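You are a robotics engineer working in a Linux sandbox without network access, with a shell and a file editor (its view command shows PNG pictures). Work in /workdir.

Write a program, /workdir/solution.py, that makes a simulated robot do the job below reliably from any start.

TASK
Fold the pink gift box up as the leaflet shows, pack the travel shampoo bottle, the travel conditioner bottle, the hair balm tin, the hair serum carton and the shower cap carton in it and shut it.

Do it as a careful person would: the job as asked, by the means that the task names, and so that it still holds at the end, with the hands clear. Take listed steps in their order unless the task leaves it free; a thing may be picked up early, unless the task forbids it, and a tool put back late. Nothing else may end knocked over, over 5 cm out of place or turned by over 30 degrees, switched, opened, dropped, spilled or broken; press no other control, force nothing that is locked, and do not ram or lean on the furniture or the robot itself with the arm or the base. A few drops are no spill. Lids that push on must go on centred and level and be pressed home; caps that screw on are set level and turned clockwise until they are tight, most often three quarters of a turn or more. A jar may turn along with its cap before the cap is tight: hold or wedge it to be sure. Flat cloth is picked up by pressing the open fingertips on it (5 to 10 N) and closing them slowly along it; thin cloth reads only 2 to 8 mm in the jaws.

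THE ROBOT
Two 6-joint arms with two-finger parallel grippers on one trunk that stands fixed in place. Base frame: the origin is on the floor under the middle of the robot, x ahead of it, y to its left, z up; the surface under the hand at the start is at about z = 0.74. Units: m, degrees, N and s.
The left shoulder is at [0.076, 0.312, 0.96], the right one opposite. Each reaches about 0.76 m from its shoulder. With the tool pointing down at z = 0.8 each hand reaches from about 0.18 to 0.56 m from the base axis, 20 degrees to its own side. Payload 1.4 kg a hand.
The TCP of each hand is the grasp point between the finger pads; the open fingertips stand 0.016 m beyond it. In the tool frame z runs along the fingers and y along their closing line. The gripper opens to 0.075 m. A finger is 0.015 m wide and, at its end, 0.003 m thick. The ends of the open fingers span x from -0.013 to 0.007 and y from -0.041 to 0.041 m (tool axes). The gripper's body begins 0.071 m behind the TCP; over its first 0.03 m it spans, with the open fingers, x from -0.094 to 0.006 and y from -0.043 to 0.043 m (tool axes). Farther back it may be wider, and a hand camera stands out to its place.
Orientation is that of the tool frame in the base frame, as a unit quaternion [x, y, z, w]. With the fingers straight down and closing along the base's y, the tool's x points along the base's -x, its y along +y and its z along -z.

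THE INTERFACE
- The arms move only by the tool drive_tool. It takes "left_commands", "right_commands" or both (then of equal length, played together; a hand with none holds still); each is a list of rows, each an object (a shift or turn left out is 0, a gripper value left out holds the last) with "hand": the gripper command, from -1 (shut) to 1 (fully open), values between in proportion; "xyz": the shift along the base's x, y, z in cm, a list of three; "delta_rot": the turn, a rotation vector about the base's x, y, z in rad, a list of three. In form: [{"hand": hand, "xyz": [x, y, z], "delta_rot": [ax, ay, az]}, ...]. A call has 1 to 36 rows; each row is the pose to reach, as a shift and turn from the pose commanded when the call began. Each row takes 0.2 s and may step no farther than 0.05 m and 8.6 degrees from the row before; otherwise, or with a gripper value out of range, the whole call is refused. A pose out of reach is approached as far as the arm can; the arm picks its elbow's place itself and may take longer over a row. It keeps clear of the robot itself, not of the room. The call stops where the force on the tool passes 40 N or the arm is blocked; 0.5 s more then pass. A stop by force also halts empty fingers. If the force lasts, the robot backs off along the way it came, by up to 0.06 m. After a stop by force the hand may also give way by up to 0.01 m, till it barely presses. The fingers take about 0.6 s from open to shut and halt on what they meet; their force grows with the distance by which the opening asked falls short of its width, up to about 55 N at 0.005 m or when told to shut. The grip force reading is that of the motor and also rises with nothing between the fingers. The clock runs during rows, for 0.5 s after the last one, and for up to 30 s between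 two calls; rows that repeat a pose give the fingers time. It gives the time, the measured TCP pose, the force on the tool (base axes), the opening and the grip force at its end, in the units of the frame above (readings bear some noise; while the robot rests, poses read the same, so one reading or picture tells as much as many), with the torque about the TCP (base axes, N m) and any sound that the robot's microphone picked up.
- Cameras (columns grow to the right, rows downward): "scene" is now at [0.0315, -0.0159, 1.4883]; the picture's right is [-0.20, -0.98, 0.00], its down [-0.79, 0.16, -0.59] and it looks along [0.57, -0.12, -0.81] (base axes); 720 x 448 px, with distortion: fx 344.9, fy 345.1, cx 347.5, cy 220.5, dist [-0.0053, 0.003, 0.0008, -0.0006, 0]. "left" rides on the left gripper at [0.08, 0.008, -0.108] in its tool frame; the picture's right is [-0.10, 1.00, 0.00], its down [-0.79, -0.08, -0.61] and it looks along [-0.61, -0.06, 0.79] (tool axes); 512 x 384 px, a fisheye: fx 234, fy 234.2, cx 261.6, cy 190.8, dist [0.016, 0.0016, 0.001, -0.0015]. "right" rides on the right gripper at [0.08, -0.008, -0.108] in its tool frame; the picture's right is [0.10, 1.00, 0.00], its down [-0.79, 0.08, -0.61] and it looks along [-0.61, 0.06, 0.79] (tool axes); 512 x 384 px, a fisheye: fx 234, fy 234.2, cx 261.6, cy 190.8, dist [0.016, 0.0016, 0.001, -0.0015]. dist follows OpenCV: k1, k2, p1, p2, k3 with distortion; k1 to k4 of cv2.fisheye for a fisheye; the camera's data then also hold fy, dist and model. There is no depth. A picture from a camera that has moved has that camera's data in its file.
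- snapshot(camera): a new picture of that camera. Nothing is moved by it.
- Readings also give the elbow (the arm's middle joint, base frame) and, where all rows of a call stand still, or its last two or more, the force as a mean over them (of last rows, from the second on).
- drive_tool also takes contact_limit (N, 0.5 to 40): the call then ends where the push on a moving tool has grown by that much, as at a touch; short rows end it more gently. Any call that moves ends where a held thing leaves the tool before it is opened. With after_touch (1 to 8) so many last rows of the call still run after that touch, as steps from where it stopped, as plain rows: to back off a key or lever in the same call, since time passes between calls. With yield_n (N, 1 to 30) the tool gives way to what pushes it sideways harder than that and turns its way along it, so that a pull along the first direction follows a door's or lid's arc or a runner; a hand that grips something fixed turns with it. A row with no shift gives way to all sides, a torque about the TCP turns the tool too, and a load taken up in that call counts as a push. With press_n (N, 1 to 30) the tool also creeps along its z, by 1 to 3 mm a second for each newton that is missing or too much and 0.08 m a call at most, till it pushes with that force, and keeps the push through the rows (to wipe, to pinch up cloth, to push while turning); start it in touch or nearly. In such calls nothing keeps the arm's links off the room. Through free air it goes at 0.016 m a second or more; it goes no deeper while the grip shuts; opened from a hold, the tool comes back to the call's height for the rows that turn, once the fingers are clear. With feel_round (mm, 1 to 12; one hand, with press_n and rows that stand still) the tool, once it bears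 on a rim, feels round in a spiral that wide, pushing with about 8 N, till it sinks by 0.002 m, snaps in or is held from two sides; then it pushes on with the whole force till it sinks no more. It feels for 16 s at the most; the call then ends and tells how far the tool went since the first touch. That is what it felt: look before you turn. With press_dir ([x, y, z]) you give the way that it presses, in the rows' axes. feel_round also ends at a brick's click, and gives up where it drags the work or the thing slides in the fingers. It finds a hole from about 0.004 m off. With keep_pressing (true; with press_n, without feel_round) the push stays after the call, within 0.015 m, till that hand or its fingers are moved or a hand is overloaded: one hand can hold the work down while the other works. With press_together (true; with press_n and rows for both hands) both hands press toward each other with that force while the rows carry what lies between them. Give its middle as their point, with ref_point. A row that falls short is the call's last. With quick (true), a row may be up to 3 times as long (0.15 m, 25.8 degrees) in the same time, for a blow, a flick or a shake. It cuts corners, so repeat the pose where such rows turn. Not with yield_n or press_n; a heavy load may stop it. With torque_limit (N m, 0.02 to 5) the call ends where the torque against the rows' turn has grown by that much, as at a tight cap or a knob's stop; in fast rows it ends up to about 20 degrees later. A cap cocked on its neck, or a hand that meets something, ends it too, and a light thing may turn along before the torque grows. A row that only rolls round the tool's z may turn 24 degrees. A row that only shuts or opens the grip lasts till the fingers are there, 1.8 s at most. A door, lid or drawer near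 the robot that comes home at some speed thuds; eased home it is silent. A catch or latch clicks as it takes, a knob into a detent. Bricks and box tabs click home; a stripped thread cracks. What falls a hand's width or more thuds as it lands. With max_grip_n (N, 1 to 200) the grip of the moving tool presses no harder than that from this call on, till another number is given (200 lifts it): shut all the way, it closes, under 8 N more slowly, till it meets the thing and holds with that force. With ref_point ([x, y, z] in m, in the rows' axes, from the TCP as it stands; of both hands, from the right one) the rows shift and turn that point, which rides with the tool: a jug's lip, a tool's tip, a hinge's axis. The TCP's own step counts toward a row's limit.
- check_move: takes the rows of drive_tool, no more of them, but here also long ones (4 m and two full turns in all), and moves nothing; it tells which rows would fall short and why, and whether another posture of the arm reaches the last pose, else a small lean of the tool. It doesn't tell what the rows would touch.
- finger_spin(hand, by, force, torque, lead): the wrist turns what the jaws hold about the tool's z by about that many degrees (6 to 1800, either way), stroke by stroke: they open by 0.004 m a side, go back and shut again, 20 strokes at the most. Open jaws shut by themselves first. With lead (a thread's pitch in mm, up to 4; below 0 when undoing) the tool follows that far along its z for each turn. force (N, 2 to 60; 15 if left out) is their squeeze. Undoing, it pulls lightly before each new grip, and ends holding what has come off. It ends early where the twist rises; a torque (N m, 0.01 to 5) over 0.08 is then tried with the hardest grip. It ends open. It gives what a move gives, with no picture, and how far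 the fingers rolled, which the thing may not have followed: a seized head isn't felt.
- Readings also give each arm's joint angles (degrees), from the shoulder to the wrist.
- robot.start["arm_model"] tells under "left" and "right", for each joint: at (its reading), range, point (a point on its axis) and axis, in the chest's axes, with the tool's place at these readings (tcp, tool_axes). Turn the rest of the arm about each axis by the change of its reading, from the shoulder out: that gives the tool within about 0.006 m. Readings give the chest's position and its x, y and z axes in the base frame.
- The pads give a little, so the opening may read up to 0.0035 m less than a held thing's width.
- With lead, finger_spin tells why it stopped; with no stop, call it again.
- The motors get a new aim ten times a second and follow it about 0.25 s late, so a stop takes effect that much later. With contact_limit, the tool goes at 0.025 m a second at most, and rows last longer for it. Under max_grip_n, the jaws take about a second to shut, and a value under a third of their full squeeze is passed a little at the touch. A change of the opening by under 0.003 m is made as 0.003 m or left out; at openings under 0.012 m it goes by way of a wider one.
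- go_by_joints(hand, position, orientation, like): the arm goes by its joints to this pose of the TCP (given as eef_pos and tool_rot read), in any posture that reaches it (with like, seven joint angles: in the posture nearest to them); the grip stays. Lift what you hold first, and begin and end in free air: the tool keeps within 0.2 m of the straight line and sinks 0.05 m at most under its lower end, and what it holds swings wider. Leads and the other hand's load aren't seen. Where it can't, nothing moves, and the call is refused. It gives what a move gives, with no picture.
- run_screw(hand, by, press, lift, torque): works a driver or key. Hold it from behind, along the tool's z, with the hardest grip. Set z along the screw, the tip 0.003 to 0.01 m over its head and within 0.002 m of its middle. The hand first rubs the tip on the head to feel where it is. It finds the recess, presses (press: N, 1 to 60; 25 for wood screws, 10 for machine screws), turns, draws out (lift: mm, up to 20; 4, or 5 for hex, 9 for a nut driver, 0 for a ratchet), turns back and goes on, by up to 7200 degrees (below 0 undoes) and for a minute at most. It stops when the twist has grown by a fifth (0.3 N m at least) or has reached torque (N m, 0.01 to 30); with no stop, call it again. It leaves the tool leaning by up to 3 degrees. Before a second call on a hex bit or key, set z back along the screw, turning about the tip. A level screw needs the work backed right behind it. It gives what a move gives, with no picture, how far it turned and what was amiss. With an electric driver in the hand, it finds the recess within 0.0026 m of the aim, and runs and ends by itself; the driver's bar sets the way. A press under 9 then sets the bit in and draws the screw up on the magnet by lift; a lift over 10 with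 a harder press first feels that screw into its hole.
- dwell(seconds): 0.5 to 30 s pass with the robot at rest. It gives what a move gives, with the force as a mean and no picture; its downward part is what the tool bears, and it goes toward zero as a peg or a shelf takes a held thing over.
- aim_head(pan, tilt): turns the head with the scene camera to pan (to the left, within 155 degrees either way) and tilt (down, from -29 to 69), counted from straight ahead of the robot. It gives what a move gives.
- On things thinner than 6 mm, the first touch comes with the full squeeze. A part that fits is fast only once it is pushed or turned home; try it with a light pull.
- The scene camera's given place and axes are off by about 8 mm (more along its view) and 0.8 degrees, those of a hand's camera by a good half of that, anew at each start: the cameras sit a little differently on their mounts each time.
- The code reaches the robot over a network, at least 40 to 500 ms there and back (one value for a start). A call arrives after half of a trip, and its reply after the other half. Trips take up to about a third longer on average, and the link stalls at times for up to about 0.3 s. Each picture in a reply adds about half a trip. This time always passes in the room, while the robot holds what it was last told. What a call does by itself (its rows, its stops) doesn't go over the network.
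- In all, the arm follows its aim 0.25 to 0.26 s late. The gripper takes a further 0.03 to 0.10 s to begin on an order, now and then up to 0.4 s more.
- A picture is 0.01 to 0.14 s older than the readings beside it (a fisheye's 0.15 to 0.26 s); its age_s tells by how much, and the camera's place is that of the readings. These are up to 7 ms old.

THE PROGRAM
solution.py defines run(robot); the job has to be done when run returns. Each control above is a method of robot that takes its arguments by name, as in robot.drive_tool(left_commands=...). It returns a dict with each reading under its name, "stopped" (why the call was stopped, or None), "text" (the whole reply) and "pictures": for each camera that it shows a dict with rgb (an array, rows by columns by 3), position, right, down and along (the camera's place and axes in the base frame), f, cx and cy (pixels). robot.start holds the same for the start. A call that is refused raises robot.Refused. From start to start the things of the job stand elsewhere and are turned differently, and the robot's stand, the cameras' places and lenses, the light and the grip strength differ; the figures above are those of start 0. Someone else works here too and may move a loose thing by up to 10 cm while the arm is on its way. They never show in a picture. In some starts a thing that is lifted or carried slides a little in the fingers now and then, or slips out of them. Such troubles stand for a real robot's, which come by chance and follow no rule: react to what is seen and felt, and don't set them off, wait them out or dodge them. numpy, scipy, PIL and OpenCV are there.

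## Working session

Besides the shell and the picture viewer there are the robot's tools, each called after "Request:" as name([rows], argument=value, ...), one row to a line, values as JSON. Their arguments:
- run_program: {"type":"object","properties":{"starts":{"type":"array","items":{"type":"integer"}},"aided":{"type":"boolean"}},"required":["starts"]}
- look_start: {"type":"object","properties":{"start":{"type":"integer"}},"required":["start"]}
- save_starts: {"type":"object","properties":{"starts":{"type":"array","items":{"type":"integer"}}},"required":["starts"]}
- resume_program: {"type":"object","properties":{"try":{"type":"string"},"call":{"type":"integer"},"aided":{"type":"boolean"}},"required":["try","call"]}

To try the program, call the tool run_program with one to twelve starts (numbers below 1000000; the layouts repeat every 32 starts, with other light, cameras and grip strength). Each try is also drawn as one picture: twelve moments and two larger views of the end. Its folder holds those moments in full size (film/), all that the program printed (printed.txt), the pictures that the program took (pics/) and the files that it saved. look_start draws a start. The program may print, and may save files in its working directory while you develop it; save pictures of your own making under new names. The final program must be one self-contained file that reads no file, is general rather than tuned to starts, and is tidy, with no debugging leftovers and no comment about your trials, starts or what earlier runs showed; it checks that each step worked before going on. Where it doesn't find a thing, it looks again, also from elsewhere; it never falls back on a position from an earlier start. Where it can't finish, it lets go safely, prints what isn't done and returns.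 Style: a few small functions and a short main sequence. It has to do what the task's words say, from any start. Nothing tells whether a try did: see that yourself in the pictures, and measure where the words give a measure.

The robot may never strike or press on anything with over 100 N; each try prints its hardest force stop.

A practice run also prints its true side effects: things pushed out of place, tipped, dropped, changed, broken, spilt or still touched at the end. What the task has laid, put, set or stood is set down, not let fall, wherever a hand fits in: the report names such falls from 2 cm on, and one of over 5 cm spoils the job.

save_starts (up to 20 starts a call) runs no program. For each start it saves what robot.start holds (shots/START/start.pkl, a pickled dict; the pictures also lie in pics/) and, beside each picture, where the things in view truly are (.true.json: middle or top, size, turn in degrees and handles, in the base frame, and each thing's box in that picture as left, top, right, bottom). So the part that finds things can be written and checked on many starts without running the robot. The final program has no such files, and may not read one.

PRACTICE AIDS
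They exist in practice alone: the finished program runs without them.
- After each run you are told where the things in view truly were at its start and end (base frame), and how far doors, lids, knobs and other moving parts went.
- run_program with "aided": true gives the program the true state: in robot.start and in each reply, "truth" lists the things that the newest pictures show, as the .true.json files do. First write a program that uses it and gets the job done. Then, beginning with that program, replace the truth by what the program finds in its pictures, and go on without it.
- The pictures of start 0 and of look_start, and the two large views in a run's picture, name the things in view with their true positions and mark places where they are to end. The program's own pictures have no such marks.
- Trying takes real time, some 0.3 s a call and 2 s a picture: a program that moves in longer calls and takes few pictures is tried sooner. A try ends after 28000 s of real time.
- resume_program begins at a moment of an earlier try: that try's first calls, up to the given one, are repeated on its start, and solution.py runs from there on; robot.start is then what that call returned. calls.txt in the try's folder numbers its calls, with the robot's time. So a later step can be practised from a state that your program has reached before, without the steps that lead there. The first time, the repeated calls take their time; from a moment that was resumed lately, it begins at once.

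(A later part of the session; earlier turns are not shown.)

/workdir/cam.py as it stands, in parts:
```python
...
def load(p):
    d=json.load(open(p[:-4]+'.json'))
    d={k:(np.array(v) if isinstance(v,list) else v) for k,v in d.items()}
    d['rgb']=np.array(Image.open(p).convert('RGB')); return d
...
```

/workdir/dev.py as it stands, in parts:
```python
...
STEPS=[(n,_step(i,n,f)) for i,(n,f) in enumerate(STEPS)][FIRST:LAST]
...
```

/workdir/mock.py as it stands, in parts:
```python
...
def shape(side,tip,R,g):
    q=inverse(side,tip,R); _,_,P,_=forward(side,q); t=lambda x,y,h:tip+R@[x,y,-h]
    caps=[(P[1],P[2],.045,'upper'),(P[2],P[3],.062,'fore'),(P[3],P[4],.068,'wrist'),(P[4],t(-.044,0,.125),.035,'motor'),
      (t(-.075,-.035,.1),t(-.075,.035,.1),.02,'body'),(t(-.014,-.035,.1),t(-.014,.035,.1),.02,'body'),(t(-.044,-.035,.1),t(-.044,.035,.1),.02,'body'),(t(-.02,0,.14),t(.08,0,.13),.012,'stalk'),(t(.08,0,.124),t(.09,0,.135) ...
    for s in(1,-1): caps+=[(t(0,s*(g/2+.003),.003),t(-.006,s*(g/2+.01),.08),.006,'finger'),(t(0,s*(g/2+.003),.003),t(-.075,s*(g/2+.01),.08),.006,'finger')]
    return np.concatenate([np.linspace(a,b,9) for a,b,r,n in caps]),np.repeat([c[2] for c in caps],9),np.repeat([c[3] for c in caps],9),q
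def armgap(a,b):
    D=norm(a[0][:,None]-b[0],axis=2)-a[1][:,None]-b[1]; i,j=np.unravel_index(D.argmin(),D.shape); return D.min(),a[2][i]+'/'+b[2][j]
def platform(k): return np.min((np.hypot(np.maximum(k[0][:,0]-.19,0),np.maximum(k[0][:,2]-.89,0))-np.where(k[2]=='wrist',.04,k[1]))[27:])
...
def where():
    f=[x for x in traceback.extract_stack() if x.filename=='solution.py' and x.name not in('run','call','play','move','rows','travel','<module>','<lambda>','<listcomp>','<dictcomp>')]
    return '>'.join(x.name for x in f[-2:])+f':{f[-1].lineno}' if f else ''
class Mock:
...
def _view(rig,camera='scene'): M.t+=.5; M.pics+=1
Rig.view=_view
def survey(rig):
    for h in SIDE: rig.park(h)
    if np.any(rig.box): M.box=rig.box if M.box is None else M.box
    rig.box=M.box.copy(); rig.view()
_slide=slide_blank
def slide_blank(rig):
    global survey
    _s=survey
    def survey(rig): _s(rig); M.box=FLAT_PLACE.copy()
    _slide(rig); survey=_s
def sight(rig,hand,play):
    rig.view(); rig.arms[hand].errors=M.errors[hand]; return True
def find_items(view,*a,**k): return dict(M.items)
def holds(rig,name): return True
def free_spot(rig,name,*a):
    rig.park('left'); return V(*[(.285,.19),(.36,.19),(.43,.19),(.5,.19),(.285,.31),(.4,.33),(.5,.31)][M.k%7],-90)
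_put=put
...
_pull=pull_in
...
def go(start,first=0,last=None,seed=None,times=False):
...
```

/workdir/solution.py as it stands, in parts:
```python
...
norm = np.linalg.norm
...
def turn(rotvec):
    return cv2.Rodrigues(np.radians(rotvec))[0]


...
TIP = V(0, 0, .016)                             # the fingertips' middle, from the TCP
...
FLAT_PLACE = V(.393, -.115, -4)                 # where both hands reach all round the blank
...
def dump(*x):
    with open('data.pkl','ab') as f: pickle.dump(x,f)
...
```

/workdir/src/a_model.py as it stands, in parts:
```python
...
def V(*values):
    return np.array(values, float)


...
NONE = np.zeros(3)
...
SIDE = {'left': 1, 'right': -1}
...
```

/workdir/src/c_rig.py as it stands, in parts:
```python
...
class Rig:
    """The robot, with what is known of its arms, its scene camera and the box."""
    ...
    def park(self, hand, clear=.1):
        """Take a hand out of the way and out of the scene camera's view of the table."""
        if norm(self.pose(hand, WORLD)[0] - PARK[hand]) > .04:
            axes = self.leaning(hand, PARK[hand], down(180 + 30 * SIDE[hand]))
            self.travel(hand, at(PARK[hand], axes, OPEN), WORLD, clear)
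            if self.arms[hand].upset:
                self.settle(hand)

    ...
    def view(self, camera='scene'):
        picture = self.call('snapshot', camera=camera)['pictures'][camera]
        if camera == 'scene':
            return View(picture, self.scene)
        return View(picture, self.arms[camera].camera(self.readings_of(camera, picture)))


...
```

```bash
        names = [name for name in found if in_the_way(name, found[name])]
        if not names:
            return True
        name = min(names, key=lambda name: distance(found[name]))
        spot = free_spot(name, bare)
        lean = pick(rig, name, found[name], bare)
        if lean is not None:
            put(rig, name, spot, lean)
    return False


def is_packed(rig, pose):
    return np.all(abs(Rz(-rig.box[2])[:2, :2] @ (pose[:2] - rig.box[:2])) < .08)


def pack(rig):
    """Put the items into the open box, the nearest first."""
    for _ in range(10):
        found, bare = look_for(rig, [name for name in ITEMS if name not in rig.packed])
        locate(rig)
        rig.packed = {name for name in ITEMS if (is_packed(rig, found[name]) if name in found else name in rig.packed)}
        names = [name for name in found if name not in rig.packed]
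        if not names:
            return len(rig.packed) == len(ITEMS)
        name = min(names, key=lambda name: distance(found[name]))
        lean = pick(rig, name, found[name], bare)
        if lean is not None:
            locate(rig)
            place = rig.box + Rz(rig.box[2]) @ (*ITEMS[name].place, 0)
            if put(rig, name, place, lean, 2 * HALF, .005):
                rig.packed.add(name)
    return False
EOF
cat > src/e_hold.py <<'EOF'


# ---------------------------------------------------------------- finding, holding and moving the box

FLAT_PLACE = V(.393, -.115, -4)                 # where both hands reach all round the blank
LID_PLACE = V(.475, -.01, -28)                  # where the right hand can roll both wings
PACKING_PLACE = V(.4, -.04, -6)

Grip = namedtuple('Grip', 'hand tip axes thickness press')
GRIPS = {'far side': Grip('right', V(SIDE_X, -.055, .004), down(90, 0, -15), .003, 18),
         'near side': Grip('right', V(-SIDE_X, -.06, .004), down(270, 0, -20), .003, 18),
         'front': Grip('left', V(-.035, .0833, .02), down(180, -12), .009, 12)}


def near(pose, other, within=.012):
    return norm(pose[:2] - other[:2]) < within and abs(pose[2] - other[2]) < 300 * within


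def locate(rig, *names):
    """Measure where the box stands and how far the named panels are folded. True if it had not moved much."""
    before = rig.box
    rig.box, angles = measure_box(rig.view(), rig.box, rig.folds, names)
    rig.folds.update(angles)
    return near(rig.box, before, .02)


def slide_blank(rig):
    """Slide the flat blank under the fingertips toward where it is folded. True once it lies there."""
    spots = {'left': V(-.02, .13, 2 * HALF), 'right': V(0, -.2, 2 * HALF)}
    start, goal = rig.box, FLAT_PLACE
    origin, Q = placed(start)
    if distance(origin + Q @ spots['left']) > .6:
        nearest = min(points[:, 0].min() for points, _ in box_shape(start, {}))
        spots, goal = {'right': V(-.03, -.05, 2 * HALF)}, V(max(goal[0], start[0] + .23 - nearest), goal[1], start[2])
    frames = [placed(start + t * (goal - start)) for t in np.linspace(0, 1.15, 5)]
    paths = {}
    for hand, spot in spots.items():
        tips = [origin + Q @ spot - TABLE * Z for origin, Q in frames]
        pull = 3.4 * (tips[-1] - tips[0]) / (norm(tips[-1] - tips[0]) + .002) - 8 * Z
        axes = [rig.leaning(hand, tip + .04 * Z, down(180 - 70 * SIDE[hand], 0, 12 * SIDE[hand])) for tip in tips]
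        paths[hand] = [at(tip, R, 0, pull) for tip, R in zip(tips, axes)]
        rig.travel(hand, shifted(paths[hand][0], .03 * Z), WORLD, clear=.06)
    if locate(rig):
        rig.move(WORLD, step=.01, **{hand: [shifted(path[0], .006 * Z, force=NONE), path[0]._replace(force=-8 * Z)] + path
                                     for hand, path in paths.items()})
        ends = {hand: rig.pose(hand, WORLD)[0] for hand in paths}
        rig.move(WORLD, step=.015, **{hand: [at(end, force=-4 * Z), at(end + .03 * Z)] for hand, end in ends.items()})
        rig.box = goal
        locate(rig)


def lay_out(rig):
    for _ in range(5):
        if near(rig.box, FLAT_PLACE):
            return True
        slide_blank(rig)
    return False


def holding(rig, force=NONE, pitch=0, up=0):
    """The waypoint of the hand that holds the box, with the box pitched about the crease that it rests on."""
    origin, Q = placed(rig.box)
    _, tip, axes = rig.held
    pivot = Y * (BACK_Y if pitch > 0 else FRONT_Y + HALF)
    return at(pivot + Rx(pitch) @ (Q.T @ (tip - origin) + up * Z - pivot), Rx(pitch) @ Q.T @ axes, None, force)


def release(rig):
    """Let go of the box, if it is held."""
    if rig.held:
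        hand, loose = GRIPS[rig.held[0]].hand, holding(rig)
        rig.move(**{hand: [loose]})
        rig.set_grip(hand, .035)
        rig.move(**{hand: [shifted(loose, .075 * Z)]})
        rig.held = None


def pinches(rig, wall):
    return abs(rig.opening(GRIPS[wall].hand) - GRIPS[wall].thickness) < .6 * GRIPS[wall].thickness + .0005


def take(rig, wall, place):
    """Hold the box down by a wall, at this place."""
    hand, tip, axes, _, press = GRIPS[wall]
    for _ in range(5):
        if rig.held and rig.held[0] == wall and pinches(rig, wall):
            if near(rig.box, place):
                return
            carry(rig, place)
            continue
        release(rig)
        rig.travel(hand, at(tip + .07 * Z, axes, .045), clear=.08)
        if locate(rig):
            rig.move(step=.03, **{hand: [at(tip + up * Z, axes) for up in (.07, .008, .002)] + [at(tip, force=-3 * Z)]})
            rig.set_grip(hand, 0)
            rig.move(**{hand: [at(force=-press * Z)]})
            rig.held = (wall, *rig.arms[hand].aim[:2])
            locate(rig)
    raise Stuck(f'the box could not be taken by its {wall}')


def carry(rig, place):
    wall, lifted, level = rig.held[0], holding(rig, up=.004), holding(rig)
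    hand = GRIPS[wall].hand
    rig.move(**{hand: [level, lifted]})
    rig.box = place
    rig.move(step=.025, swing=5, **{hand: [lifted, level, level._replace(force=-GRIPS[wall].press * Z)]})
    rig.held = (wall, *rig.arms[hand].aim[:2])
    locate(rig)


def jaw(axes, way):
    """The line along which the fingers close, pointing this way."""
    return axes[:, 1] * np.sign(axes[:, 1] @ way)


def touching(point, lever, axes, grip, force):
    """The waypoint at which a spot of a finger, this far from the fingertips' middle, pushes at a point."""
    return at(point - lever, axes, grip, force, np.cross(lever, force))


def strayed(rig, hand, limit=.025):
    """Whether a pushing hand has run away from its aim, as it does when it slips off."""
    return norm(rig.lag(hand)) > limit
EOF
cat > src/f_fold.py <<'EOF'


# ---------------------------------------------------------------- folding
# The card springs back by over a third, so a crease that has to stay is bent far past its angle.

EDGE = SIDE_X + SIDE_HIGH
SIDE_PUSH = {1: (-.05, .376), -1: (.04, -.3)}   # y of the push on each side, and its slant toward the holder


def outer_pad(s, lean, x, z, push=0, lift=0, press=0, grip=OPEN, up=0):
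    """The outer pad at a side's edge. It pushes inward and lifts, while the inner fingertip presses down."""
    (y, slant), axes = SIDE_PUSH[s], down(90, s * lean)
    across = jaw(axes, s * X) * grip / 2
    w = touching(V(s * x, y, z), across - up * axes[:, 2], axes, grip, V(-s * push, push * slant, lift))
    return w._replace(force=w.force - press * Z, torque=w.torque + np.cross(across, press * Z))


def raise_side(rig, hand, s, held, up):
    """Stand up a side whose edge lies against the pad, and bend it over. True if it was bent far enough."""
    def at_edge(angle, lean, push, press=0, grip=OPEN):
        high = SIDE_HIGH * sin(angle) - .001 - .003 * (angle > 40)
        return outer_pad(s, lean, SIDE_X + SIDE_HIGH * cos(angle), high, push, 0, press, grip, up)

    def on_face(angle, push):
        x, z = SIDE_X + radius * cos(angle) + HALF * sin(angle), HALF + radius * sin(angle) - HALF * cos(angle)
        return outer_pad(s, 0, x, z, push * sin(angle), push * cos(angle), grip=.05)

    def reached():
        tip, axes = rig.pose(hand)
        x, _, z = (tip + jaw(axes, s * X) * rig.opening(hand) / 2) * (s, 1, 1) - (SIDE_X, 0, HALF)
        return heading((x, z)), np.hypot(x, z)

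    other, more = OTHER[hand], 0
    rig.move(swing=4, **{other: [held(8)], hand: [at_edge(25, -3, 8, 2), at_edge(38, -12, 9, 3)]})
    for angle, lean, push in ((52, -12, 8.5), (66, -8, 8), (80, -3, 7), (95, 0, 6)):
        if strayed(rig, hand, .035):
            return False
        waypoint = at_edge(angle, lean, push + more, grip=OPEN - (angle - 52) / 1800)
        rig.move(step=.008, **{other: [held(push + more)], hand: [waypoint]})
        more = np.clip(more + 120 * s * rig.lag(hand)[0], -2, 4)
    push, radius = 6 + more, np.clip(reached()[1] - .004, .024, .035)
    for angle in (110, 128, 149, 149, 149):
        if strayed(rig, hand, .03):
            return False
        rig.move(step=.008, hold=8 * (angle == 149), **{other: [held(push * sin(angle))], hand: [on_face(angle, push)]})
        short = angle - reached()[0]
        push = np.clip(push + (1.7 + .09 * short if angle < 149 else .3 * short), 3, 14)
    away = [outer_pad(s, 0, SIDE_X + .018, high, grip=.05) for high in (.04, .075)]
    rig.move(step=.015, **{other: [held(2), held(0)],
                           hand: [on_face(130, .5 * push), on_face(110, .2 * push), on_face(90, 0), *away]})
    return short < 15


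def lever_blank(rig, held):
    """Lift the far edge while the near side is held down. That bends the near crease, and the far edge stays up."""
    def pad(x, z, *forces, lean=5):
        return outer_pad(1, lean, x, z, *forces, grip=.06)

    def arc(angle, lift):
        span = EDGE + SIDE_X
        return pad(span * cos(angle) - SIDE_X, span * sin(angle), 8 * cos(angle) + sin(angle),
                   cos(angle) - 8 * sin(angle) + lift, lean=5 - angle / 2.7)

    for _ in range(4):
        rig.move(step=.03, right=[pad(EDGE + .008, high) for high in (.04, .008, .003)] + [pad(EDGE + .008, 0, 0, -3)])
        rig.move(step=.006, left=[held(0), held(8)], right=[pad(EDGE, 0, 3, -3), pad(EDGE, 0, 8, -3)])
        rig.move(hold=5, left=[held(5.6)], right=[arc(angle, 2.5) for angle in np.linspace(7.5, 45, 6)])
        if not strayed(rig, 'right'):
            rig.move(left=[held(8)], right=[arc(angle, 0) for angle in np.linspace(37, 12, 4)])
            if not strayed(rig, 'right'):
                rig.move(step=.015, left=[held(0)], right=[pad(.136, .048, lean=2)])
                return
        x, _, z = rig.pose('right')[0]
        rig.move(left=[held(0)], right=[pad(x + .06, z + .02, lean=-5), pad(EDGE + .015, .06)])


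def side_stands(rig, hand, s, raised):
    if not raised:
        rig.withdraw(hand)
    rig.folds[f'{NAME[s]} side'] = 82 if raised else 20
    locate(rig, f'{NAME[s]} side')
    return raised and rig.folds[f'{NAME[s]} side'] > 60


def fold_far_side(rig):
    def held(push):
        return at(spot, force=(push / 2, -push * SIDE_PUSH[1][1] / 2, -23))

    spot = V(-.125, .05, .003)
    if not lay_out(rig):
        return False
    rig.travel('left', at(spot + .04 * Z, down(90, 0, 5), 0), clear=.07)
    rig.travel('right', outer_pad(1, 5, EDGE + .012, .05, grip=.06), clear=.07)
    if not locate(rig):
        return False
    rig.move(step=.03, left=[at(spot + .04 * Z), at(spot + .008 * Z), at(), at(spot, force=-4 * Z), held(0)])
    if rig.folds.get('far side', 0) < 15:
        lever_blank(rig, held)
    rig.move(step=.015, right=[outer_pad(1, lean, EDGE + .012, high) for lean, high in ((4, .045), (7, .02), (7, .006))])
    rig.move(step=.006, left=[held(0), held(7)], right=[outer_pad(1, 7, EDGE - .002, .008, push) for push in (3, 7)])
    raised = raise_side(rig, 'right', 1, held, .015)
    if not raised:
        rig.withdraw('right')
    rig.move(step=.01, left=[at(spot), at(spot + .03 * Z)])
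    rig.folds['near side'] = 7
    return side_stands(rig, 'right', 1, raised)


def fold_near_side(rig):
    def held(push):
        return holding(rig, (-push / 2, -push * SIDE_PUSH[-1][1] / 2, -20))

    take(rig, 'far side', FLAT_PLACE)
    rig.folds['far side'] = 89
    rig.move(step=.03, left=[outer_pad(-1, 2, EDGE + .01, high) for high in (.05, .02, .01, .003)]
             + [outer_pad(-1, 2, EDGE + .01, 0, 0, -3)])
    rig.move(step=.006, right=[held(0), held(8)], left=[outer_pad(-1, 2, EDGE - .002, .001, push, -2) for push in (3, 8)])
    return side_stands(rig, 'left', -1, raise_side(rig, 'left', -1, held, .013))


def sweep_ear(rig, hand, s, end, axes):
    """Sweep an ear round with the shut fingers. True if it was bent far enough."""
    corners = V(*[(x, y * half, -high) for high, half, xs in ((0, .003, (.006, -.006)), (.02, .0066, (.006, -.0236)))
                  for x in xs for y in (1, -1)]) @ axes.T

    def outward(angle):
        return V(s * cos(angle), end * sin(angle), 0)

    def on_ear(angle, push=0, gap=0, up=0):
        along, out = outward(angle + 90), outward(angle)
        contact = corners[np.argsort(corners @ out)[:3]].mean(0)
        return at(V(s * (SIDE_X + .002), end * EAR_Y, .024 + up) + along * (.04 - contact @ along)
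                  + out * (HALF + gap - (corners @ out).min()), axes, 0, -push * out)

    name, more = f"{NAME[s]} {'front' if end > 0 else 'back'} ear", 0
    rig.travel(hand, on_ear(0, gap=.02, up=.05), clear=.08)
    rig.move(**{hand: [on_ear(0, gap=.02)]})
    rig.move(step=.02, **{hand: [on_ear(angle, .8 + angle / 120) for angle in (0, 25, 50, 75, 100, 120, 135)]})
    for _ in range(3):
        rig.move(hold=6, **{hand: [on_ear(152, 2.1 + more)]})
        short = rig.lag(hand) @ outward(152)
        more = np.clip(more + 120 * short, -1.5, 3)
    rig.move(step=.02, **{hand: [on_ear(135, 1), on_ear(115), on_ear(95), on_ear(75), on_ear(70, gap=.005, up=.05)]})
    rig.folds[name] = 90
    locate(rig, name)
    return abs(short) < .008 and rig.folds[name] > 60


def fold_far_front_ear(rig):
    take(rig, 'far side', FLAT_PLACE)
    rig.move(left=[at(V(-.06, .14, .09), down(90)), at(V(-.02, .14, .09), down(225, -27, 22))])
    return sweep_ear(rig, 'left', 1, 1, down(225, -27, 22))


def fold_near_front_ear(rig):
    take(rig, 'near side', FLAT_PLACE)
    rig.folds.update({'far side': 82, 'near side': 89})
    return sweep_ear(rig, 'left', -1, 1, down(235, 8, 18))


def on_inner_wall(front, roll, radius, lean, grip, force, up=0):
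    """The leading finger on the inner wall's outer face, with the front wall and the roll at these angles."""
    def way(angle):
        return V(0, cos(angle), sin(angle))

    point = (V(0, FRONT_Y, HALF) + WALL * way(front) + .0068 * way(front + roll / 2) + radius * way(front + roll)
             - HALF * way(front + roll + 90))
    axes = down(180, 0, lean)
    lever = -jaw(axes, Y) * (grip / 2 + (.003 + .19 * up) * (up > 0)) - up * axes[:, 2]
    return touching(point, lever, axes, grip, V(0, *force))


def fold_front_wall(rig):
    """Raise the front wall, roll its top and the inner wall over the ears, and squeeze them together."""
    def at_edge(front, roll, force):
        return on_inner_wall(front, roll, .0465, 22, 0, force, .017)

    take(rig, 'near side', FLAT_PLACE)
    rig.move(step=.025, right=[holding(rig), holding(rig, pitch=7, up=.003)],
             left=[at(V(0, .15, .09), down(180, 0, 22), 0), at(V(0, .21, .06)), at(V(0, .21, .012))])
    rig.move(step=.008, left=[at_edge(13, 4, (-2, 0)), at_edge(13, 4, (-3, 0))])
    rig.move(left=[at_edge(13, 6, (-3, 1))], right=[holding(rig), holding(rig, (0, 2, -18))])
    rig.move(step=.012, left=[at_edge(30, 20, (-3, 1)), at_edge(50, 30, (-3, 0))])
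    for stage in ((70, 36, .03, 22, 0, (-3, -1)), (88, 45, .03, 22, .04, (-2.5, -3)), (90, 72, .03, 22, .06, (-1.5, -5.5)),
                  (90, 100, .032, 22, .06, (-1, -6)), (90, 130, .035, 18, .044, (-1, -7)),
                  (90, 150, .037, 8, .034, (-2, -8)), (90, 155, .04, 0, .028, (-3, -8))):
        rig.move(step=.01, left=[on_inner_wall(*stage)])
    rig.move(hold=3, left=[at(V(0, EAR_Y, .016), grip=0, force=-3 * Y)])
    doubled = pinches(rig, 'front')
    rig.move(left=[at(V(0, EAR_Y, .02))])
    rig.set_grip('left', .03)
    rig.move(left=[at(V(0, EAR_Y, .07))])
    rig.folds.update(front=90, top=90, inner=90)
    return doubled


def lock_front_wall(rig):
    """Press on the wall's top till the inner wall's two tabs click into the floor."""
    top = V(0, .081, .052)
    locate(rig)
    rig.move(step=.02, left=[at(top + .02 * Z, down(120, 0, -2), 0), at(top + .006 * Z), at(top, force=-3 * Z)])
    rig.move(left=[at(top, force=-16 * Z)])
    rig.move(left=[at(top), at(top + .04 * Z, down(180), .04)])
    rig.folds.update({name: 90 for name in PANELS if 'side' in name or 'front' in name})
    return rig.clicks >= 2


def fold_back_ear(rig, s):
    release_side = rig.held and rig.held[0] != 'front'
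    if release_side:
        release(rig)
        rig.move(right=[at(V(-.09, -.12, .1), down(200, 0, -10))])
    take(rig, 'front', FLAT_PLACE)
    return sweep_ear(rig, 'right', s, -1, down(125, 5, 0) if s < 0 else down(110, 5, -14))


def on_lid(back, lid, along):
    """A point of the lid's outer face with the back wall and the lid at these angles, the ways in and along."""
    def way(angle):
        return V(0, -cos(angle), sin(angle))

    inward, ahead = way(back + lid + 90), way(back + lid)
    return V(0, BACK_Y, HALF) + WALL * way(back) + along * ahead - HALF * inward, inward, ahead


def behind_lid(back, lid, lean, push=0, thrust=0, up=0, along=.167, gap=0):
    """The shut fingers behind the lid. They push across it, and thrust along it toward its crease."""
    point, inward, ahead = on_lid(back, lid, along)
    axes = down(180, -110 * max(point[2] - .03, 0), lean)
    lever = jaw(axes, Y) * (.003 + .22 * up) - up * axes[:, 2]
    return touching(point - .02 * X - gap * inward, lever, axes, 0, push * inward - thrust * ahead)


def raise_back_wall(rig):
    """Tip the box to get a finger under the flap's edge, and stand the back wall and the lid up."""
    def at_edge(back, lid, *forces):
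        return behind_lid(back, lid, -35, *forces, up=.035, along=LID + FLAP)

    take(rig, 'front', FLAT_PLACE)
    rig.move(left=[holding(rig), holding(rig, pitch=-12, up=.002)],
             right=[at(V(0, -.2, .12), down(180, 0, -30), 0), at(V(-.02, -.36, .1), down(180, 0, -35)),
                    at(V(-.02, -.36, .012))])
    rig.move(step=.012, right=[at_edge(7, 4, 0, 1.5), at_edge(7, 4, 0, 2.5)])
    rig.move(left=[holding(rig), holding(rig, (0, -1, -12))], right=[at_edge(7, 4, .5, 2.5)])
    rig.move(step=.025, right=[at_edge(25, 15, .7, 2), at_edge(42, 28, .8, 1.5), behind_lid(55, 40, -30, 1, .5),
                               behind_lid(64, 48, -25, 1)], hold=5)
    rig.move(step=.025, hold=15, right=[behind_lid(60, 35, -25, 1, along=.1), behind_lid(70, 25, -20, 1, along=.05),
                                        behind_lid(80, 15, -15, 2, along=.01), behind_lid(92, 10, -12, 5, along=-.01)])
    rig.move(right=[behind_lid(80, 15, -20, along=.01), behind_lid(55, 20, -40, along=.03, gap=.01),
                    behind_lid(45, 20, -40, along=.05, gap=.03), behind_lid(45, 20, -40, along=.22, gap=.03),
                    at(V(0, -.28, .24), down(180, -18, -35))])
    rig.folds.update(back=39, lid=13)
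    locate(rig, 'back', 'lid')
    return rig.folds['back'] + rig.folds['lid'] > 35


def roll_wing(rig, s):
    """Pinch a wing of the standing lid from above and roll it over."""
    def on_wing(angle, grip, along=.124, bend=0, back=45, lid=17):
        point, inward, ahead = on_lid(back, lid, along)
        out = s * X * cos(angle) + inward * sin(angle)
        return at(point + HALF * inward + s * WING_X * X + .033 * out,
                  down(180 + angle if s > 0 else -angle, 0, back + lid - 90), grip, torque=s * bend * ahead)

    take(rig, 'front', LID_PLACE)
    rig.move(right=[at(on_wing(0, 0, .24).tip * (0, 1, 1), down(250 - 50 * s, -5, -28), OPEN), on_wing(0, OPEN, .23)])
    locate(rig, 'back', 'lid')
    rig.move(right=[on_wing(0, OPEN, along, back=rig.folds['back'] + 3, lid=rig.folds['lid'] + 2) for along in (.2, .124)])
    rig.move(right=[on_wing(0, 0), at(), at()])
    pinched = rig.opening('right') > .001
    rig.move(hold=3, right=[on_wing(angle, 0, bend=.06 + angle / 700) for angle in np.linspace(21, 126, 6)])
    rig.move(right=[on_wing(96, 0, bend=.1), on_wing(68, 0)])
    rig.set_grip('right', .04)
    rig.move(right=[on_wing(68, .04, .22)])
    rig.folds[f'{NAME[s]} wing'] = 65 * pinched
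    return pinched


def on_tab(crease, inward, azimuth, angle, lean=None, grip=0, push=0, press=0, bend=0, up=0):
    """The outer fingertip on the outer face of a tab of the lid, which lies flat; the tab is bent by the angle."""
    axis, lean = np.cross(Z, inward), angle - 90 if lean is None else lean
    into = inward * sin(angle) + Z * cos(angle)
    point = V(*crease, HALF + up) + .029 * (Z * sin(angle) - inward * cos(angle)) - HALF * into
    lever = (Z * sin(lean) - inward * cos(lean)) * max(grip, 2 * HALF) / 2
    w = touching(point, lever, turn(axis * lean) @ down(azimuth), grip, push * into - press * Z)
    return w._replace(torque=w.torque + bend * axis)


def fold_flap(rig):
    """Pinch the flap, lay the lid flat by it and lean it over. It keeps a spring that later holds the box shut."""
    def on_flap(back, lid, flap, grip, radius=.029, bend=0):
        point, inward, _ = on_lid(back, lid, LID)
        angle = back + lid + flap
        return at(point + HALF * inward + V(-.035, -radius * cos(angle), radius * sin(angle)),
                  down(180, 0, angle - 90), grip, torque=-bend * X)

    tab = partial(on_tab, (-.035, BACK_Y - WALL - LID), Y, 180)
    take(rig, 'front', LID_PLACE)
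    rig.move(right=[at(on_flap(39, 13, 0, 0, .09).tip, down(240, 0, -35), OPEN), on_flap(39, 13, 0, OPEN, .08)])
    locate(rig, 'back', 'lid')
    rest = rig.folds['back'], rig.folds['lid'], 0
    rig.move(right=[on_flap(*rest, OPEN, .08), on_flap(*rest, OPEN)])
    rig.set_grip('right', 0)
    if rig.opening('right') < .001:
        rig.move(right=[on_flap(*rest, OPEN), on_flap(*rest, OPEN, .09)])
        return False
    rig.move(step=.025, right=[on_flap(30, 8, 30, 0, bend=.1), on_flap(18, 3, 65, 0, bend=.15), on_flap(6, 0, 100, 0, bend=.2)])
    rig.folds.update(back=0, lid=4, flap=66)
    rig.move(step=.02, hold=2, right=[tab(angle, press=5, bend=.25) for angle in (115, 127)])
    rig.move(right=[tab(100, press=3, bend=.1), tab(84, press=1)])
    rig.set_grip('right', .04)
    rig.move(right=[tab(78, -4, up=.06)._replace(grip=.04)])
    locate(rig, 'back', 'lid')
    return True


def crease_wing(rig, s):
    """Press a wing flat onto the lid, so that it springs back no farther than square."""
    tab = partial(on_tab, (s * WING_X, -.22), -s * X, 270)
    take(rig, 'front', LID_PLACE)
    over, around = [tab(72, 3 * s - 8, up=up)._replace(grip=.05) for up in (.07, .002)]
    rig.travel('right', over, clear=.08)
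    rig.move(step=.03, right=[around, tab(76, 3 * s - 8, up=.002), at(), at(), tab(90, press=4, bend=.1)])
    if rig.opening('right') < .001:
        rig.withdraw('right', grip=.05)
        return False
    rig.move(step=.02, right=[tab(angle, press=5, bend=.25) for angle in (115, 128, 140)])
    rig.move(step=.01, swing=5, hold=8, right=[tab(142, 48, .008, 6, 3), tab(146, 40, .016, 8, 4), tab(155, 28, .024, 9, 5),
                                               tab(168, 12, .026, 10, 6), tab(178, 0, .026, 12, 12)])
    flat = rig.lag('right')[2] < .006 and not strayed(rig, 'right')
    rig.move(step=.012, right=[tab(160, 10, .03, 5, 2), tab(135, 10, .04, 3), tab(110, 5, .04, 1), tab(95, 0, .04),
                               tab(90, 0, .04, up=.06)])
    rig.folds[f'{NAME[s]} wing'] = 94
    return flat
EOF
cat > src/g_shut.py <<'EOF'


# ---------------------------------------------------------------- shutting

def straddle(back, lid, lean, grip, force=(0, 0), down_by=.022):
    """The right hand's rear finger behind the lid's end and its front finger over the flap."""
    corner, _, ahead = on_lid(back, lid, LID + HALF)
    axes = down(180, -110 * max(corner[2] - .03, 0) - 8 * (back + lid > 100), lean)
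    tip = corner + down_by * (-ahead if back + lid > 90 + lean else axes[:, 2])
    return touching(tip + .06 * X, -jaw(axes, Y) * grip / 2, axes, grip, V(0, *force))


def vee(lid, flap, push=0, press=0, up=0, radius=.026, wider=0):
    """The left hand's upper fingertip on the lid and its lower one on the flap."""
    corner, inward, ahead = on_lid(90, lid, LID)
    angle = 90 + lid + flap
    into = V(0, sin(angle), cos(angle))
    upper, lower = corner - .05 * ahead, corner + HALF * (inward - into) + radius * V(0, -cos(angle), sin(angle))
    across = (lower - upper) * (1 + wider / norm(lower - upper))
    axes = down(180, 0, heading((across[1], -across[2]))) @ Ry(-20)
    return at(upper + across / 2 + (-.05, 0, up), axes, norm(across), push * into - press * Z,
              np.cross(across / 2, push * into + press * Z))


def backstop(push=0, gap=0, up=0):
    """The right hand's shut fingers behind the back wall."""
    return at(V(-.05, BACK_Y - .005 - gap, .036 + up), down(180, 0, -22), 0, push * Y)


def swing_lid_over(rig):
    """Raise the lid and bring it down till the flap hangs just over the front wall."""
    first = straddle(8, 4, -42, OPEN)
    take(rig, 'front', PACKING_PLACE)
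    rig.travel('right', shifted(first, V(0, -.045, .08)))
    rig.move(left=[holding(rig), holding(rig, pitch=-8, up=.002)],
             right=[shifted(first, V(0, -.045, 0)), shifted(first, V(0, -.02, -.005))])
    rig.move(step=.012, right=[straddle(8, 4, -42, OPEN, (1, 0))])
    rig.move(left=[holding(rig), holding(rig, (0, -1, -12))], right=[straddle(8, 4, -42, OPEN, (1.5, .5))])
    rig.move(step=.025, right=[straddle(30, 10, -42, OPEN, (1.5, .5)), straddle(55, 16, -45, OPEN, (1.2, .3)),
                               straddle(72, 20, -52, OPEN, (1, 0)), straddle(84, 20, -55, OPEN, (1.2, 0))])
    rig.move(step=.015, right=[straddle(84, 20, -55, grip, (1.2, 0)) for grip in (.065, .055, .045, .036)]
             + [straddle(87, 21, -30, .036, (1, -3.5))])
    release(rig)
    rig.move(left=[at(V(-.04, .19, .13), down(180, -15, 20), OPEN)])
    rig.move(step=.012, right=[straddle(90, 32, -24, .036, (.7, -2.5)), straddle(90, 45, -22, .04, (.5, -2)),
                               straddle(90, 58, -25, .04, (0, -2)), straddle(90, 68, -52, .03, (0, -1.5), .03)])
    rig.folds.update(back=90, lid=68)
    locate(rig)


def tuck_flap(rig):
    """Hold the flap in while the lid goes down, and press the lid home."""
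    def on_top(lid, press):
        axes = down(180, -13, -10)
        return touching(on_lid(90, lid, LID - .05)[0] - .05 * X, -.03 * jaw(axes, Y), axes, .06, -press * Z)

    rig.move(step=.02, left=[vee(68, 65, up=.04), vee(68, 65, up=.008), vee(70, 66, 1, 1)])
    rig.move(step=.03, right=[at(rig.pose('right')[0] + (0, -.02, .025)), backstop(0, .03, .07), backstop(0, .015),
                              backstop(1)])
    more = 0
    for lid, flap, push in ((71, 80, 2), (72, 95, 3.3), (73, 106, 4.2), (74, 106, 4.2), (77, 106, 4.2), (80, 104, 4)):
        waypoint = vee(lid, flap, push + more, 2 * (flap > 90))
        rig.move(step=.008, left=[waypoint], right=[backstop(-waypoint.force[1])])
        more = np.clip(more - 120 * (rig.lag('right')[1] - rig.lag('left')[1] - .006), -2, 2.5)
    rig.move(step=.008, left=[vee(80, 98, 2, 3), vee(80, 94, 0, 3, radius=.02, wider=.008)],
             right=[backstop(2), backstop(1)])
    rig.move(step=.008, left=[on_top(81, 4), on_top(85, 6), on_top(90, 8)])
    rig.move(hold=5, left=[on_top(90, 11)], right=[backstop(3)])
    rig.move(step=.008, left=[on_top(90, 0), on_top(80, 0), on_top(68, 0)], right=[backstop(), backstop(0, .02)])


def shut(rig):
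    swing_lid_over(rig)
    tuck_flap(rig)
    rig.folds.update(back=90, lid=90, flap=90)
    for hand in SIDE:
        rig.park(hand, .13)
    locate(rig, 'lid')
    return rig.folds['lid'] > 84
EOF
cat > src/h_main.py <<'EOF'


# ---------------------------------------------------------------- the job

def get_ready(rig):
    rig.call('aim_head', pan=0, tilt=58)
    survey(rig)
    for hand in SIDE:
        calibrate(rig, hand, round_about, (.002, .4))
    recentre(rig)
    return True


def fine_tune(rig):
    survey(rig)
    for hand in SIDE:
        calibrate(rig, hand, as_at_work, (.0008, .25))
    return True


def set_down(rig):
    rig.move(right=[at(V(0, -.25, .12), down(220, 0, -20))])
    take(rig, 'front', PACKING_PLACE)
    release(rig)
    rig.park('right')
    return True


STEPS = [('find the box', get_ready), ('make room', make_room), ('lay the box out', lay_out),
         ('calibrate the arms', fine_tune),
         ('fold the far side', fold_far_side), ('fold the near side', fold_near_side),
         ('fold the far front ear', fold_far_front_ear), ('fold the near front ear', fold_near_front_ear),
         ('fold the front wall', fold_front_wall), ('lock the front wall', lock_front_wall),
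         ('fold the near back ear', partial(fold_back_ear, s=-1)), ('fold the far back ear', partial(fold_back_ear, s=1)),
         ('raise the back wall', raise_back_wall),
         ('fold the far wing', partial(roll_wing, s=1)), ('fold the near wing', partial(roll_wing, s=-1)),
         ('fold the flap', fold_flap),
         ('crease the far wing', partial(crease_wing, s=1)), ('crease the near wing', partial(crease_wing, s=-1)),
         ('set the box down', set_down), ('pack the items', pack), ('shut the lid', shut)]


def run(robot):
    rig = Rig(robot)
    for i, (name, step) in enumerate(STEPS):
        try:
            if not any(step(rig) for _ in range(3)):
                raise Stuck(f'three tries to {name} failed')
        except Stuck as trouble:
            print(f'Stopped: {trouble}. Not done:', ', '.join(name for name, _ in STEPS[i:]))
            break
EOF
python3 - <<'EOF'
from tmp.ed import *
sub('a','from collections import namedtuple\n','from collections import namedtuple\nfrom functools import partial\n')
sub('c','self.held = WORLD, {}, None, None','self.held, self.packed = WORLD, {}, None, None, set()')
sub('d','''        near = foot(1)''','''        nearer = foot(1)''')
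sub('d','reaching(rig, near, CARRY','reaching(rig, nearer, CARRY')
sub('dev.py','''{f.__name__} call {D['n']} robot {rig.reply['time']:.0f}s real {_time.time()-D['t0']:.0f}s"); f(rig)''','''{n} call {D['n']} robot {rig.reply['time']:.0f}s real {_time.time()-D['t0']:.0f}s"); r=f(rig)
        inv={v:k for k,v in SHORT.items()}; log('== ->',bool(r),' '.join(f"{k}{D['T'][inv[k]]['now']:.0f}" for k in MINE.values() if abs(D['T'].get(inv[k],{}).get('now',0))>1.5)); return r''')
sub('dev.py','def _step(i,f):','def _step(i,n,f):')
sub('dev.py','(n,_step(i,f))','(n,_step(i,n,f))')
cut('mock.py','def survey(rig):','def sight(','''def survey(rig):
    for h in SIDE: rig.park(h)
    if not np.any(rig.box): rig.box=M.box.copy()
    rig.view(); rig.scene=NONE,None
def measure_box(view,pose,folds,names):
    for p in (FLAT_PLACE,LID_PLACE,PACKING_PLACE):
        if pose is p: pose=pose+M.off
    return pose,{}
def pinches(rig,wall): return True
def lag(rig,hand): return NONE+(0,.006*(hand=='right'),0)
Rig.lag=lag; Rig.opening=lambda rig,h:max(M.g[h],.003)
_lock=lock_front_wall
STEPS[9]=STEPS[9][0],lambda rig:_lock(rig) or True
def look_for(rig,names): rig.park('left'); rig.view(); return dict(M.items),np.ones(TABLE_TOP.shape[:2],np.uint8)
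''')
cut('mock.py','def free_spot','_put=put','''def free_spot(name,bare): return V(*[(.305,.19),(.37,.19),(.43,.19),(.5,.19),(.305,.31),(.4,.33),(.5,.31)][M.k%7],-90)
''')
cut('mock.py','_pull=pull_in','exec(open','''_pull=slide_item
def slide_item(rig,name,*a): M.items[name]=_pull(rig,name,*a); return M.items[name]
''')
sub('mock.py',"rig=M.rig=Rig(M)","rig=M.rig=Rig(M); M.off=rng.uniform(-1,1,3)*(.008,.008,3)*(seed is not None)")
sub('mock.py',"t=M.t; f(rig)\n        if times: print(i,f.__name__,","t=M.t; ok=f(rig)\n        if not ok: print('FAILED',start,n)\n        if times: print(i,")
EOF
time ./mock.py 0
```

```text
Traceback (most recent call last):
  File "<stdin>", line 10, in <module>
  File "/workdir/tmp/ed.py", line 5, in cut
    f='/workdir/'+(f if '.' in f else __import__('glob').glob(f'/workdir/src/{f}_*.py')[0][9:]); s=open(f).read(); assert s.count(a)==1,(a,s.count(a)); i=s.index(a); j=len(s) if z is None else s.index(z,i+1); open(f,'w').write(s[:i]+b+s[j:])
                                                                                                                          ^^^^^^^^^^^^^
AssertionError: ('def survey(rig):', 2)
Traceback (most recent call last):
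  File "/workdir/./mock.py", line 108, in <module>
    _pull=pull_in
          ^^^^^^^
NameError: name 'pull_in' is not defined

real	0m1.864s
user	0m1.467s
sys	0m0.214s
```

```bash
cd /workdir && python3 - <<'EOF'
from tmp.ed import *
cut('mock.py','Rig.view=_view\n','def sight(','''Rig.view=_view
def survey(rig):
    for h in SIDE: rig.park(h)
    if not np.any(rig.box): rig.box=M.box.copy()
    rig.view(); rig.scene=NONE,None
def recentre(rig): pass
def measure_box(view,pose,folds,names):
    for p in (FLAT_PLACE,LID_PLACE,PACKING_PLACE):
        if pose is p: pose=pose+M.off
    return pose,{}
def pinches(rig,wall): return True
def lag(rig,hand): return NONE+(0,.006*(hand=='right'),0)
Rig.lag=lag; Rig.opening=lambda rig,h:max(M.g[h],.003)
_lock=lock_front_wall
STEPS[9]=STEPS[9][0],lambda rig:_lock(rig) or True
def look_for(rig,names): rig.park('left'); rig.view(); return dict(M.items),np.ones(TABLE_TOP.shape[:2],np.uint8)
''')
cut('mock.py','def free_spot','_put=put','''def free_spot(name,bare): return V(*[(.305,.19),(.37,.19),(.43,.19),(.5,.19),(.305,.31),(.4,.33),(.5,.31)][M.k%7],-90)
''')
cut('mock.py','_pull=pull_in','exec(open','''_pull=slide_item
def slide_item(rig,name,*a): M.items[name]=_pull(rig,name,*a); return M.items[name]
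''')
sub('mock.py',"rig=M.rig=Rig(M)","rig=M.rig=Rig(M); M.off=rng.uniform(-1,1,3)*(.008,.008,3)*(seed is not None)")
sub('mock.py',"t=M.t; f(rig)\n        if times: print(i,f.__name__,","t=M.t; ok=f(rig)\n        if not ok: print('FAILED',start,n)\n        if times: print(i,")
EOF
time ./mock.py 0
```

```text
0 46s; 1 84s; 2 16s; 3 67s; 4 49s; 5 32s; 6 20s; 7 31s; 8 24s; 9 7s; 10 30s; 11 15s; 12 23s; 13 21s; 14 18s; 15 17s; 16 17s; 17 16s; 18 13s; 19 116s; 20 60s; total 722s calls 298 pics 89
make_room>pick:891 joint l -6 q2 
let_go>set_grip:628 joint l -6 q2 
put>let_go:916 joint l -6 q2 
fold_far_side:1185 platform l 7  
fold_far_side>lever_blank:1155 platform l 7  
fold_far_side>lever_blank:1156 gap 34 wrist/cam 
fold_far_side>lever_blank:1158 gap 42 wrist/cam 
fold_far_side>lever_blank:1160 platform l 7  
fold_far_side:1189 platform l 7  
fold_far_side>raise_side:1134 gap 32 wrist/cam 
fold_far_side>raise_side:1138 gap 44 wrist/cam 
fold_far_side>raise_side:1138 platform l 7  
fold_far_side:1193 platform l 11  
fold_near_side:1206 blade r 1 far back ear 
fold_near_side:1206 gap 23 finger/cam 
fold_near_side>raise_side:1123 blade r 1 far back ear 
fold_near_side>raise_side:1123 gap 6 finger/cam 
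fold_near_side>raise_side:1128 blade r 1 far back ear 
fold_near_side>raise_side:1128 gap -4 finger/cam 
fold_near_side>raise_side:1134 blade r 1 far back ear 
fold_near_side>raise_side:1134 gap -4 body/cam 
fold_near_side>raise_side:1138 blade r 1 far back ear 
fold_near_side>raise_side:1138 gap 19 finger/cam 
fold_far_front_ear>sweep_ear:1227 gap 45 finger/cam 
fold_far_front_ear>sweep_ear:1229 gap 38 finger/cam 
take>release:1037 blade r 1 far back ear 
release>set_grip:628 blade r 0 near side 
fold_near_front_ear>sweep_ear:1227 blade l 3 near front ear 
fold_near_front_ear>sweep_ear:1227 gap 29 cam/wrist 
fold_near_front_ear>sweep_ear:1229 gap 22 cam/wrist 
fold_near_front_ear>sweep_ear:1232 gap 31 cam/wrist 
fold_front_wall:1268 blade r 1 near side 
fold_front_wall:1271 blade r 1 near side 
lock_front_wall:1290 joint l -0 q2 
lock_front_wall:1290 gap 42 wrist/wrist 
lock_front_wall:1291 gap 39 wrist/wrist 
lock_front_wall:1292 joint l 3 q2 
lock_front_wall:1292 gap 41 wrist/wrist 
fold_back_ear>release:1037 blade r 0 near side 
fold_back_ear>take:1061 blade l 2 near front ear 
fold_back_ear>sweep_ear:1226 platform r 7  
fold_back_ear>sweep_ear:1227 gap 11 wrist/cam 
fold_back_ear>sweep_ear:1229 blade r 1 far back ear 
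fold_back_ear>sweep_ear:1229 gap 13 wrist/cam 
fold_back_ear>sweep_ear:1232 gap 10 wrist/cam 
raise_back_wall:1329 blade l 0 top 
raise_back_wall:1329 joint r 7 q3 
raise_back_wall:1333 blade l 1 top 
take>carry:1070 blade l 2 top 
take>carry:1072 blade l 2 top 
roll_wing:1355 joint r 5 q5 
roll_wing:1357 joint r 3 q5 
roll_wing:1357 platform r 11  
fold_flap>set_grip:628 platform r 7  
fold_flap:1396 body r 2 flap 
fold_flap:1396 cam r 19 lid 
fold_flap:1399 platform r 7  
crease_wing:1412 platform r 13  
set_down>release:1037 blade l 2 near front ear 
release>set_grip:628 blade l 2 near front ear 
pack>put:923 joint l -6 q2 
swing_lid_over>take:1061 blade l 2 near front ear 
shut>swing_lid_over:1458 blade l 1 top 
shut>swing_lid_over:1460 blade r 2 flap 
shut>swing_lid_over:1461 blade l 2 near front ear 
shut>swing_lid_over:1461 blade r 2 flap 
swing_lid_over>release:1037 blade l 2 near front ear 
shut>tuck_flap:1480 gap 11 finger/cam 
shut>tuck_flap:1481 gap 17 body/cam 
shut>tuck_flap:1486 blade l 1 flap 
shut>tuck_flap:1488 blade l 1 flap 
shut>tuck_flap:1488 platform l 12  
shut>tuck_flap:1490 blade l 1 lid 
shut>tuck_flap:1491 blade l 1 flap 
shut>tuck_flap:1492 blade l 1 lid 
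real	0m40.165s
user	0m39.836s
sys	0m0.366s
```

```bash
cd /workdir && cat > tmp/probe_make.py <<'EOF'
import mock as m
from mock import *
rec={}
def check(s,hs):
    S={h:shape(SIDE[h],p+R@TIP,R,s.g[h]) for h,(p,R) in s.told.items()}; g,n=armgap(*S.values()); k=where().split(':')[0],n
    if g<.06 and (k not in rec or g<rec[k][0]): rec[k]=g,dict(s.told),dict(s.g)
    for h in hs:
        g=platform(S[h]); k=where().split(':')[0],'P'+h
        if g<.025 and (k not in rec or g<rec[k][0]): rec[k]=g,dict(s.told),dict(s.g)
Mock.check=check; go(3)
rng=np.random.default_rng(0); out=[]
for k,(g,told,grip) in rec.items():
    for i in range(4 if k[1][0]!='P' else 2):
        t={h:(p+rng.normal(size=3)*.012*(i>0),turn(rng.normal(size=3)*4*(i>0))@R) for h,(p,R) in told.items()}
        if k[1][0]=='P': d={h:-X*(h==k[1][1:]) for h in SIDE}; g0=platform(shape(SIDE[k[1][1:]],t[k[1][1:]][0]+t[k[1][1:]][1]@TIP,t[k[1][1:]][1],.04))
        else:
            a,b=[shape(SIDE[h],t[h][0]+t[h][1]@TIP,t[h][1],grip[h]) for h in SIDE]; Dm=norm(a[0][:,None]-b[0],axis=2)-a[1][:,None]-b[1]; i_,j=np.unravel_index(Dm.argmin(),Dm.shape); u=b[0][j]-a[0][i_]; u/=norm(u); d={'left':u/2,'right':-u/2}; g0=Dm.min()
        out.append((k,{h:((t[h][0]+d[h]*(g0-.06)).tolist(),t[h][1].tolist(),d[h].tolist(),grip[h]) for h in SIDE}))
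print(len(rec),len(out))
open('solution.py','w').write(f'P={out!r}\n'+'''
import numpy as np,pickle
from scipy.spatial.transform import Rotation as Ro
def run(robot):
    res=[]
    for k,c in P:
        a={}
        for h,(p,R,d,g) in c.items():
            p0=np.array(robot.start[h+'_eef_pos']); R0=Ro.from_quat(robot.start[h+'_tool_rot']); rv=(Ro.from_matrix(R)*R0.inv()).as_rotvec().tolist(); s=1 if h=='left' else -1
            a[h+'_commands']=[dict(xyz=list(100*(np.array(p)+o-p0)),delta_rot=rv,hand=float(np.clip(g/.0375-1,-1,1))) for o in [np.array([0,.04*s,.02])-.03*np.array(d)]+[np.array(d)*.0036*i for i in range(35)]]
        try: res.append((k,c,robot.check_move(**a)['text']))
        except Exception as e: res.append((k,c,'X'+str(e)))
    pickle.dump(res,open('probe.pkl','wb'))
''')
EOF
PYTHONPATH=. python3 tmp/probe_make.py
```

```text
Traceback (most recent call last):
  File "/workdir/tmp/probe_make.py", line 1, in <module>
    import mock as m
  File "/workdir/mock.py", line 5, in <module>
    exec(compile(SRC,'solution.py','exec'))
    ~~~~^^^^^^^^^^^^^^^^^^^^^^^^^^^^^^^^^^^
  File "solution.py", line 11, in <module>
    import numpy as np
    ^^^^^^^^^^
ModuleNotFoundError: No module named 'cv2'
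```

Request:
run_program(starts=[0])

```text
start 0: the program ran to its end; ended at 53 s after 33 calls; force stops 0; side effects: care box is still touched; care box back is still touched; picture: runs/065_start0/film.png
truly, at the start (base frame, m): pink gift box middle [0.461, -0.174, 0.741], turned 164.0 degrees; travel shampoo bottle middle [0.52, 0.21, 0.75], turned -56.0 degrees; pink gift box inside top [0.461, -0.176, 0.743], turned 164.0 degrees; travel conditioner bottle middle [0.324, 0.156, 0.75], turned 165.0 degrees; hair balm tin middle [0.475, 0.343, 0.75], turned 72.0 degrees; hair serum carton middle [0.641, 0.108, 0.75], turned 29.0 degrees; shower cap carton middle [0.51, 0.11, 0.749], turned -103.0 degrees; pink gift box right side middle [0.35, -0.141, 0.741], turned to 0.0 degrees (shut 90.0, open 0.0); pink gift box right front ear middle [0.381, -0.034, 0.741], turned to -0.0 degrees (shut 90.0, open 0.0); pink gift box right back ear middle [0.319, -0.248, 0.741], turned to 0.0 degrees (shut 90.0, open 0.0); pink gift box front wall middle [0.492, -0.067, 0.741], turned to -0.0 degrees (shut 90.0, open 0.0); pink gift box wall top middle [0.5, -0.04, 0.741], turned to -0.0 degrees (shut 90.0, open 0.0); pink gift box inner wall middle [0.508, -0.014, 0.741], turned to 0.0 degrees (shut 90.0, open 0.0); pink gift box back wall middle [0.43, -0.281, 0.741], turned to -0.0 degrees (shut 90.0, open 0.0); pink gift box right lid wing middle [0.298, -0.356, 0.741], turned to 0.0 degrees (shut 90.0, open 0.0); pink gift box left side middle [0.573, -0.207, 0.741], turned to 0.0 degrees (shut 90.0, open 0.0)
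truly, at the end (base frame, m): pink gift box middle [0.461, -0.174, 0.741], turned 164.0 degrees; travel shampoo bottle middle [0.52, 0.21, 0.75], turned -56.0 degrees; pink gift box inside top [0.461, -0.176, 0.743], turned 164.0 degrees; travel conditioner bottle middle [0.324, 0.156, 0.75], turned 165.0 degrees; hair balm tin middle [0.475, 0.343, 0.75], turned 72.0 degrees; hair serum carton middle [0.641, 0.108, 0.75], turned 29.0 degrees; shower cap carton middle [0.51, 0.11, 0.749], turned -103.0 degrees; pink gift box back wall middle [0.43, -0.281, 0.741], turned to 0.0 degrees (shut 90.0, open 0.0); pink gift box right back ear middle [0.319, -0.248, 0.742], turned to 0.0 degrees (shut 90.0, open 0.0); pink gift box right side middle [0.35, -0.141, 0.741], turned to 0.0 degrees (shut 90.0, open 0.0); pink gift box lid middle [0.4, -0.383, 0.742], turned to -0.0 degrees (shut 90.0, open 0.0); pink gift box right lid wing middle [0.298, -0.356, 0.742], turned to 0.0 degrees (shut 90.0, open 0.0); pink gift box left back ear middle [0.542, -0.313, 0.741], turned to 0.0 degrees (shut 90.0, open 0.0); pink gift box left side middle [0.573, -0.207, 0.742], turned to 0.0 degrees (shut 90.0, open 0.0); pink gift box front wall middle [0.492, -0.067, 0.742], turned to -0.0 degrees (shut 90.0, open 0.0); pink gift box right front ear middle [0.381, -0.034, 0.742], turned to -0.0 degrees (shut 90.0, open 0.0)
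truly, parts that move: pink gift box right side turns from 90 (shut) to 0 (open) degrees: 0 at the start, 0 to 0 on the way, 0 at the end; pink gift box right front ear turns from 90 (shut) to 0 (open) degrees: -0 at the start, -0 to -0 on the way, -0 at the end; pink gift box right back ear turns from 90 (shut) to 0 (open) degrees: 0 at the start, 0 to 0 on the way, 0 at the end; pink gift box front wall turns from 90 (shut) to 0 (open) degrees: -0 at the start, -0 to -0 on the way, -0 at the end; pink gift box wall top turns from 90 (shut) to 0 (open) degrees: -0 at the start, -0 to -0 on the way, -0 at the end; pink gift box inner wall turns from 90 (shut) to 0 (open) degrees: 0 at the start, 0 to 0 on the way, 0 at the end; pink gift box back wall turns from 90 (shut) to 0 (open) degrees: -0 at the start, -0 to -0 on the way, 0 at the end; pink gift box right lid wing turns from 90 (shut) to 0 (open) degrees: 0 at the start, 0 to 0 on the way, 0 at the end
KeyError('box') [1041, 929, 1036, 941, 934]
```

```bash
cd /workdir; python3 - <<'EOF'
import pickle,glob
r=pickle.load(open(glob.glob('runs/065*/probe.pkl')[0],'rb'))
for i in (0,3,9,20,41): print(r[i][0],r[i][2][:500],'\n')
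EOF
```

```text
Traceback (most recent call last):
  File "<stdin>", line 2, in <module>
IndexError: list index out of range
```

```bash
cd /workdir && sed -i '1i import sys; sys.path.insert(0,"/workdir")' tmp/probe_make.py && python3 tmp/probe_make.py && head -c 200 solution.py
```

```text
39 130
P=[(('make_room>pick', 'Pleft'), {'left': ([0.29873084436449665, 0.09299975512085812, 0.8340001190230429], [[0.08715574274765875, 0.9961946980917452, 9.941914357371503e-17], [0.9961946980917453, -0.08
```

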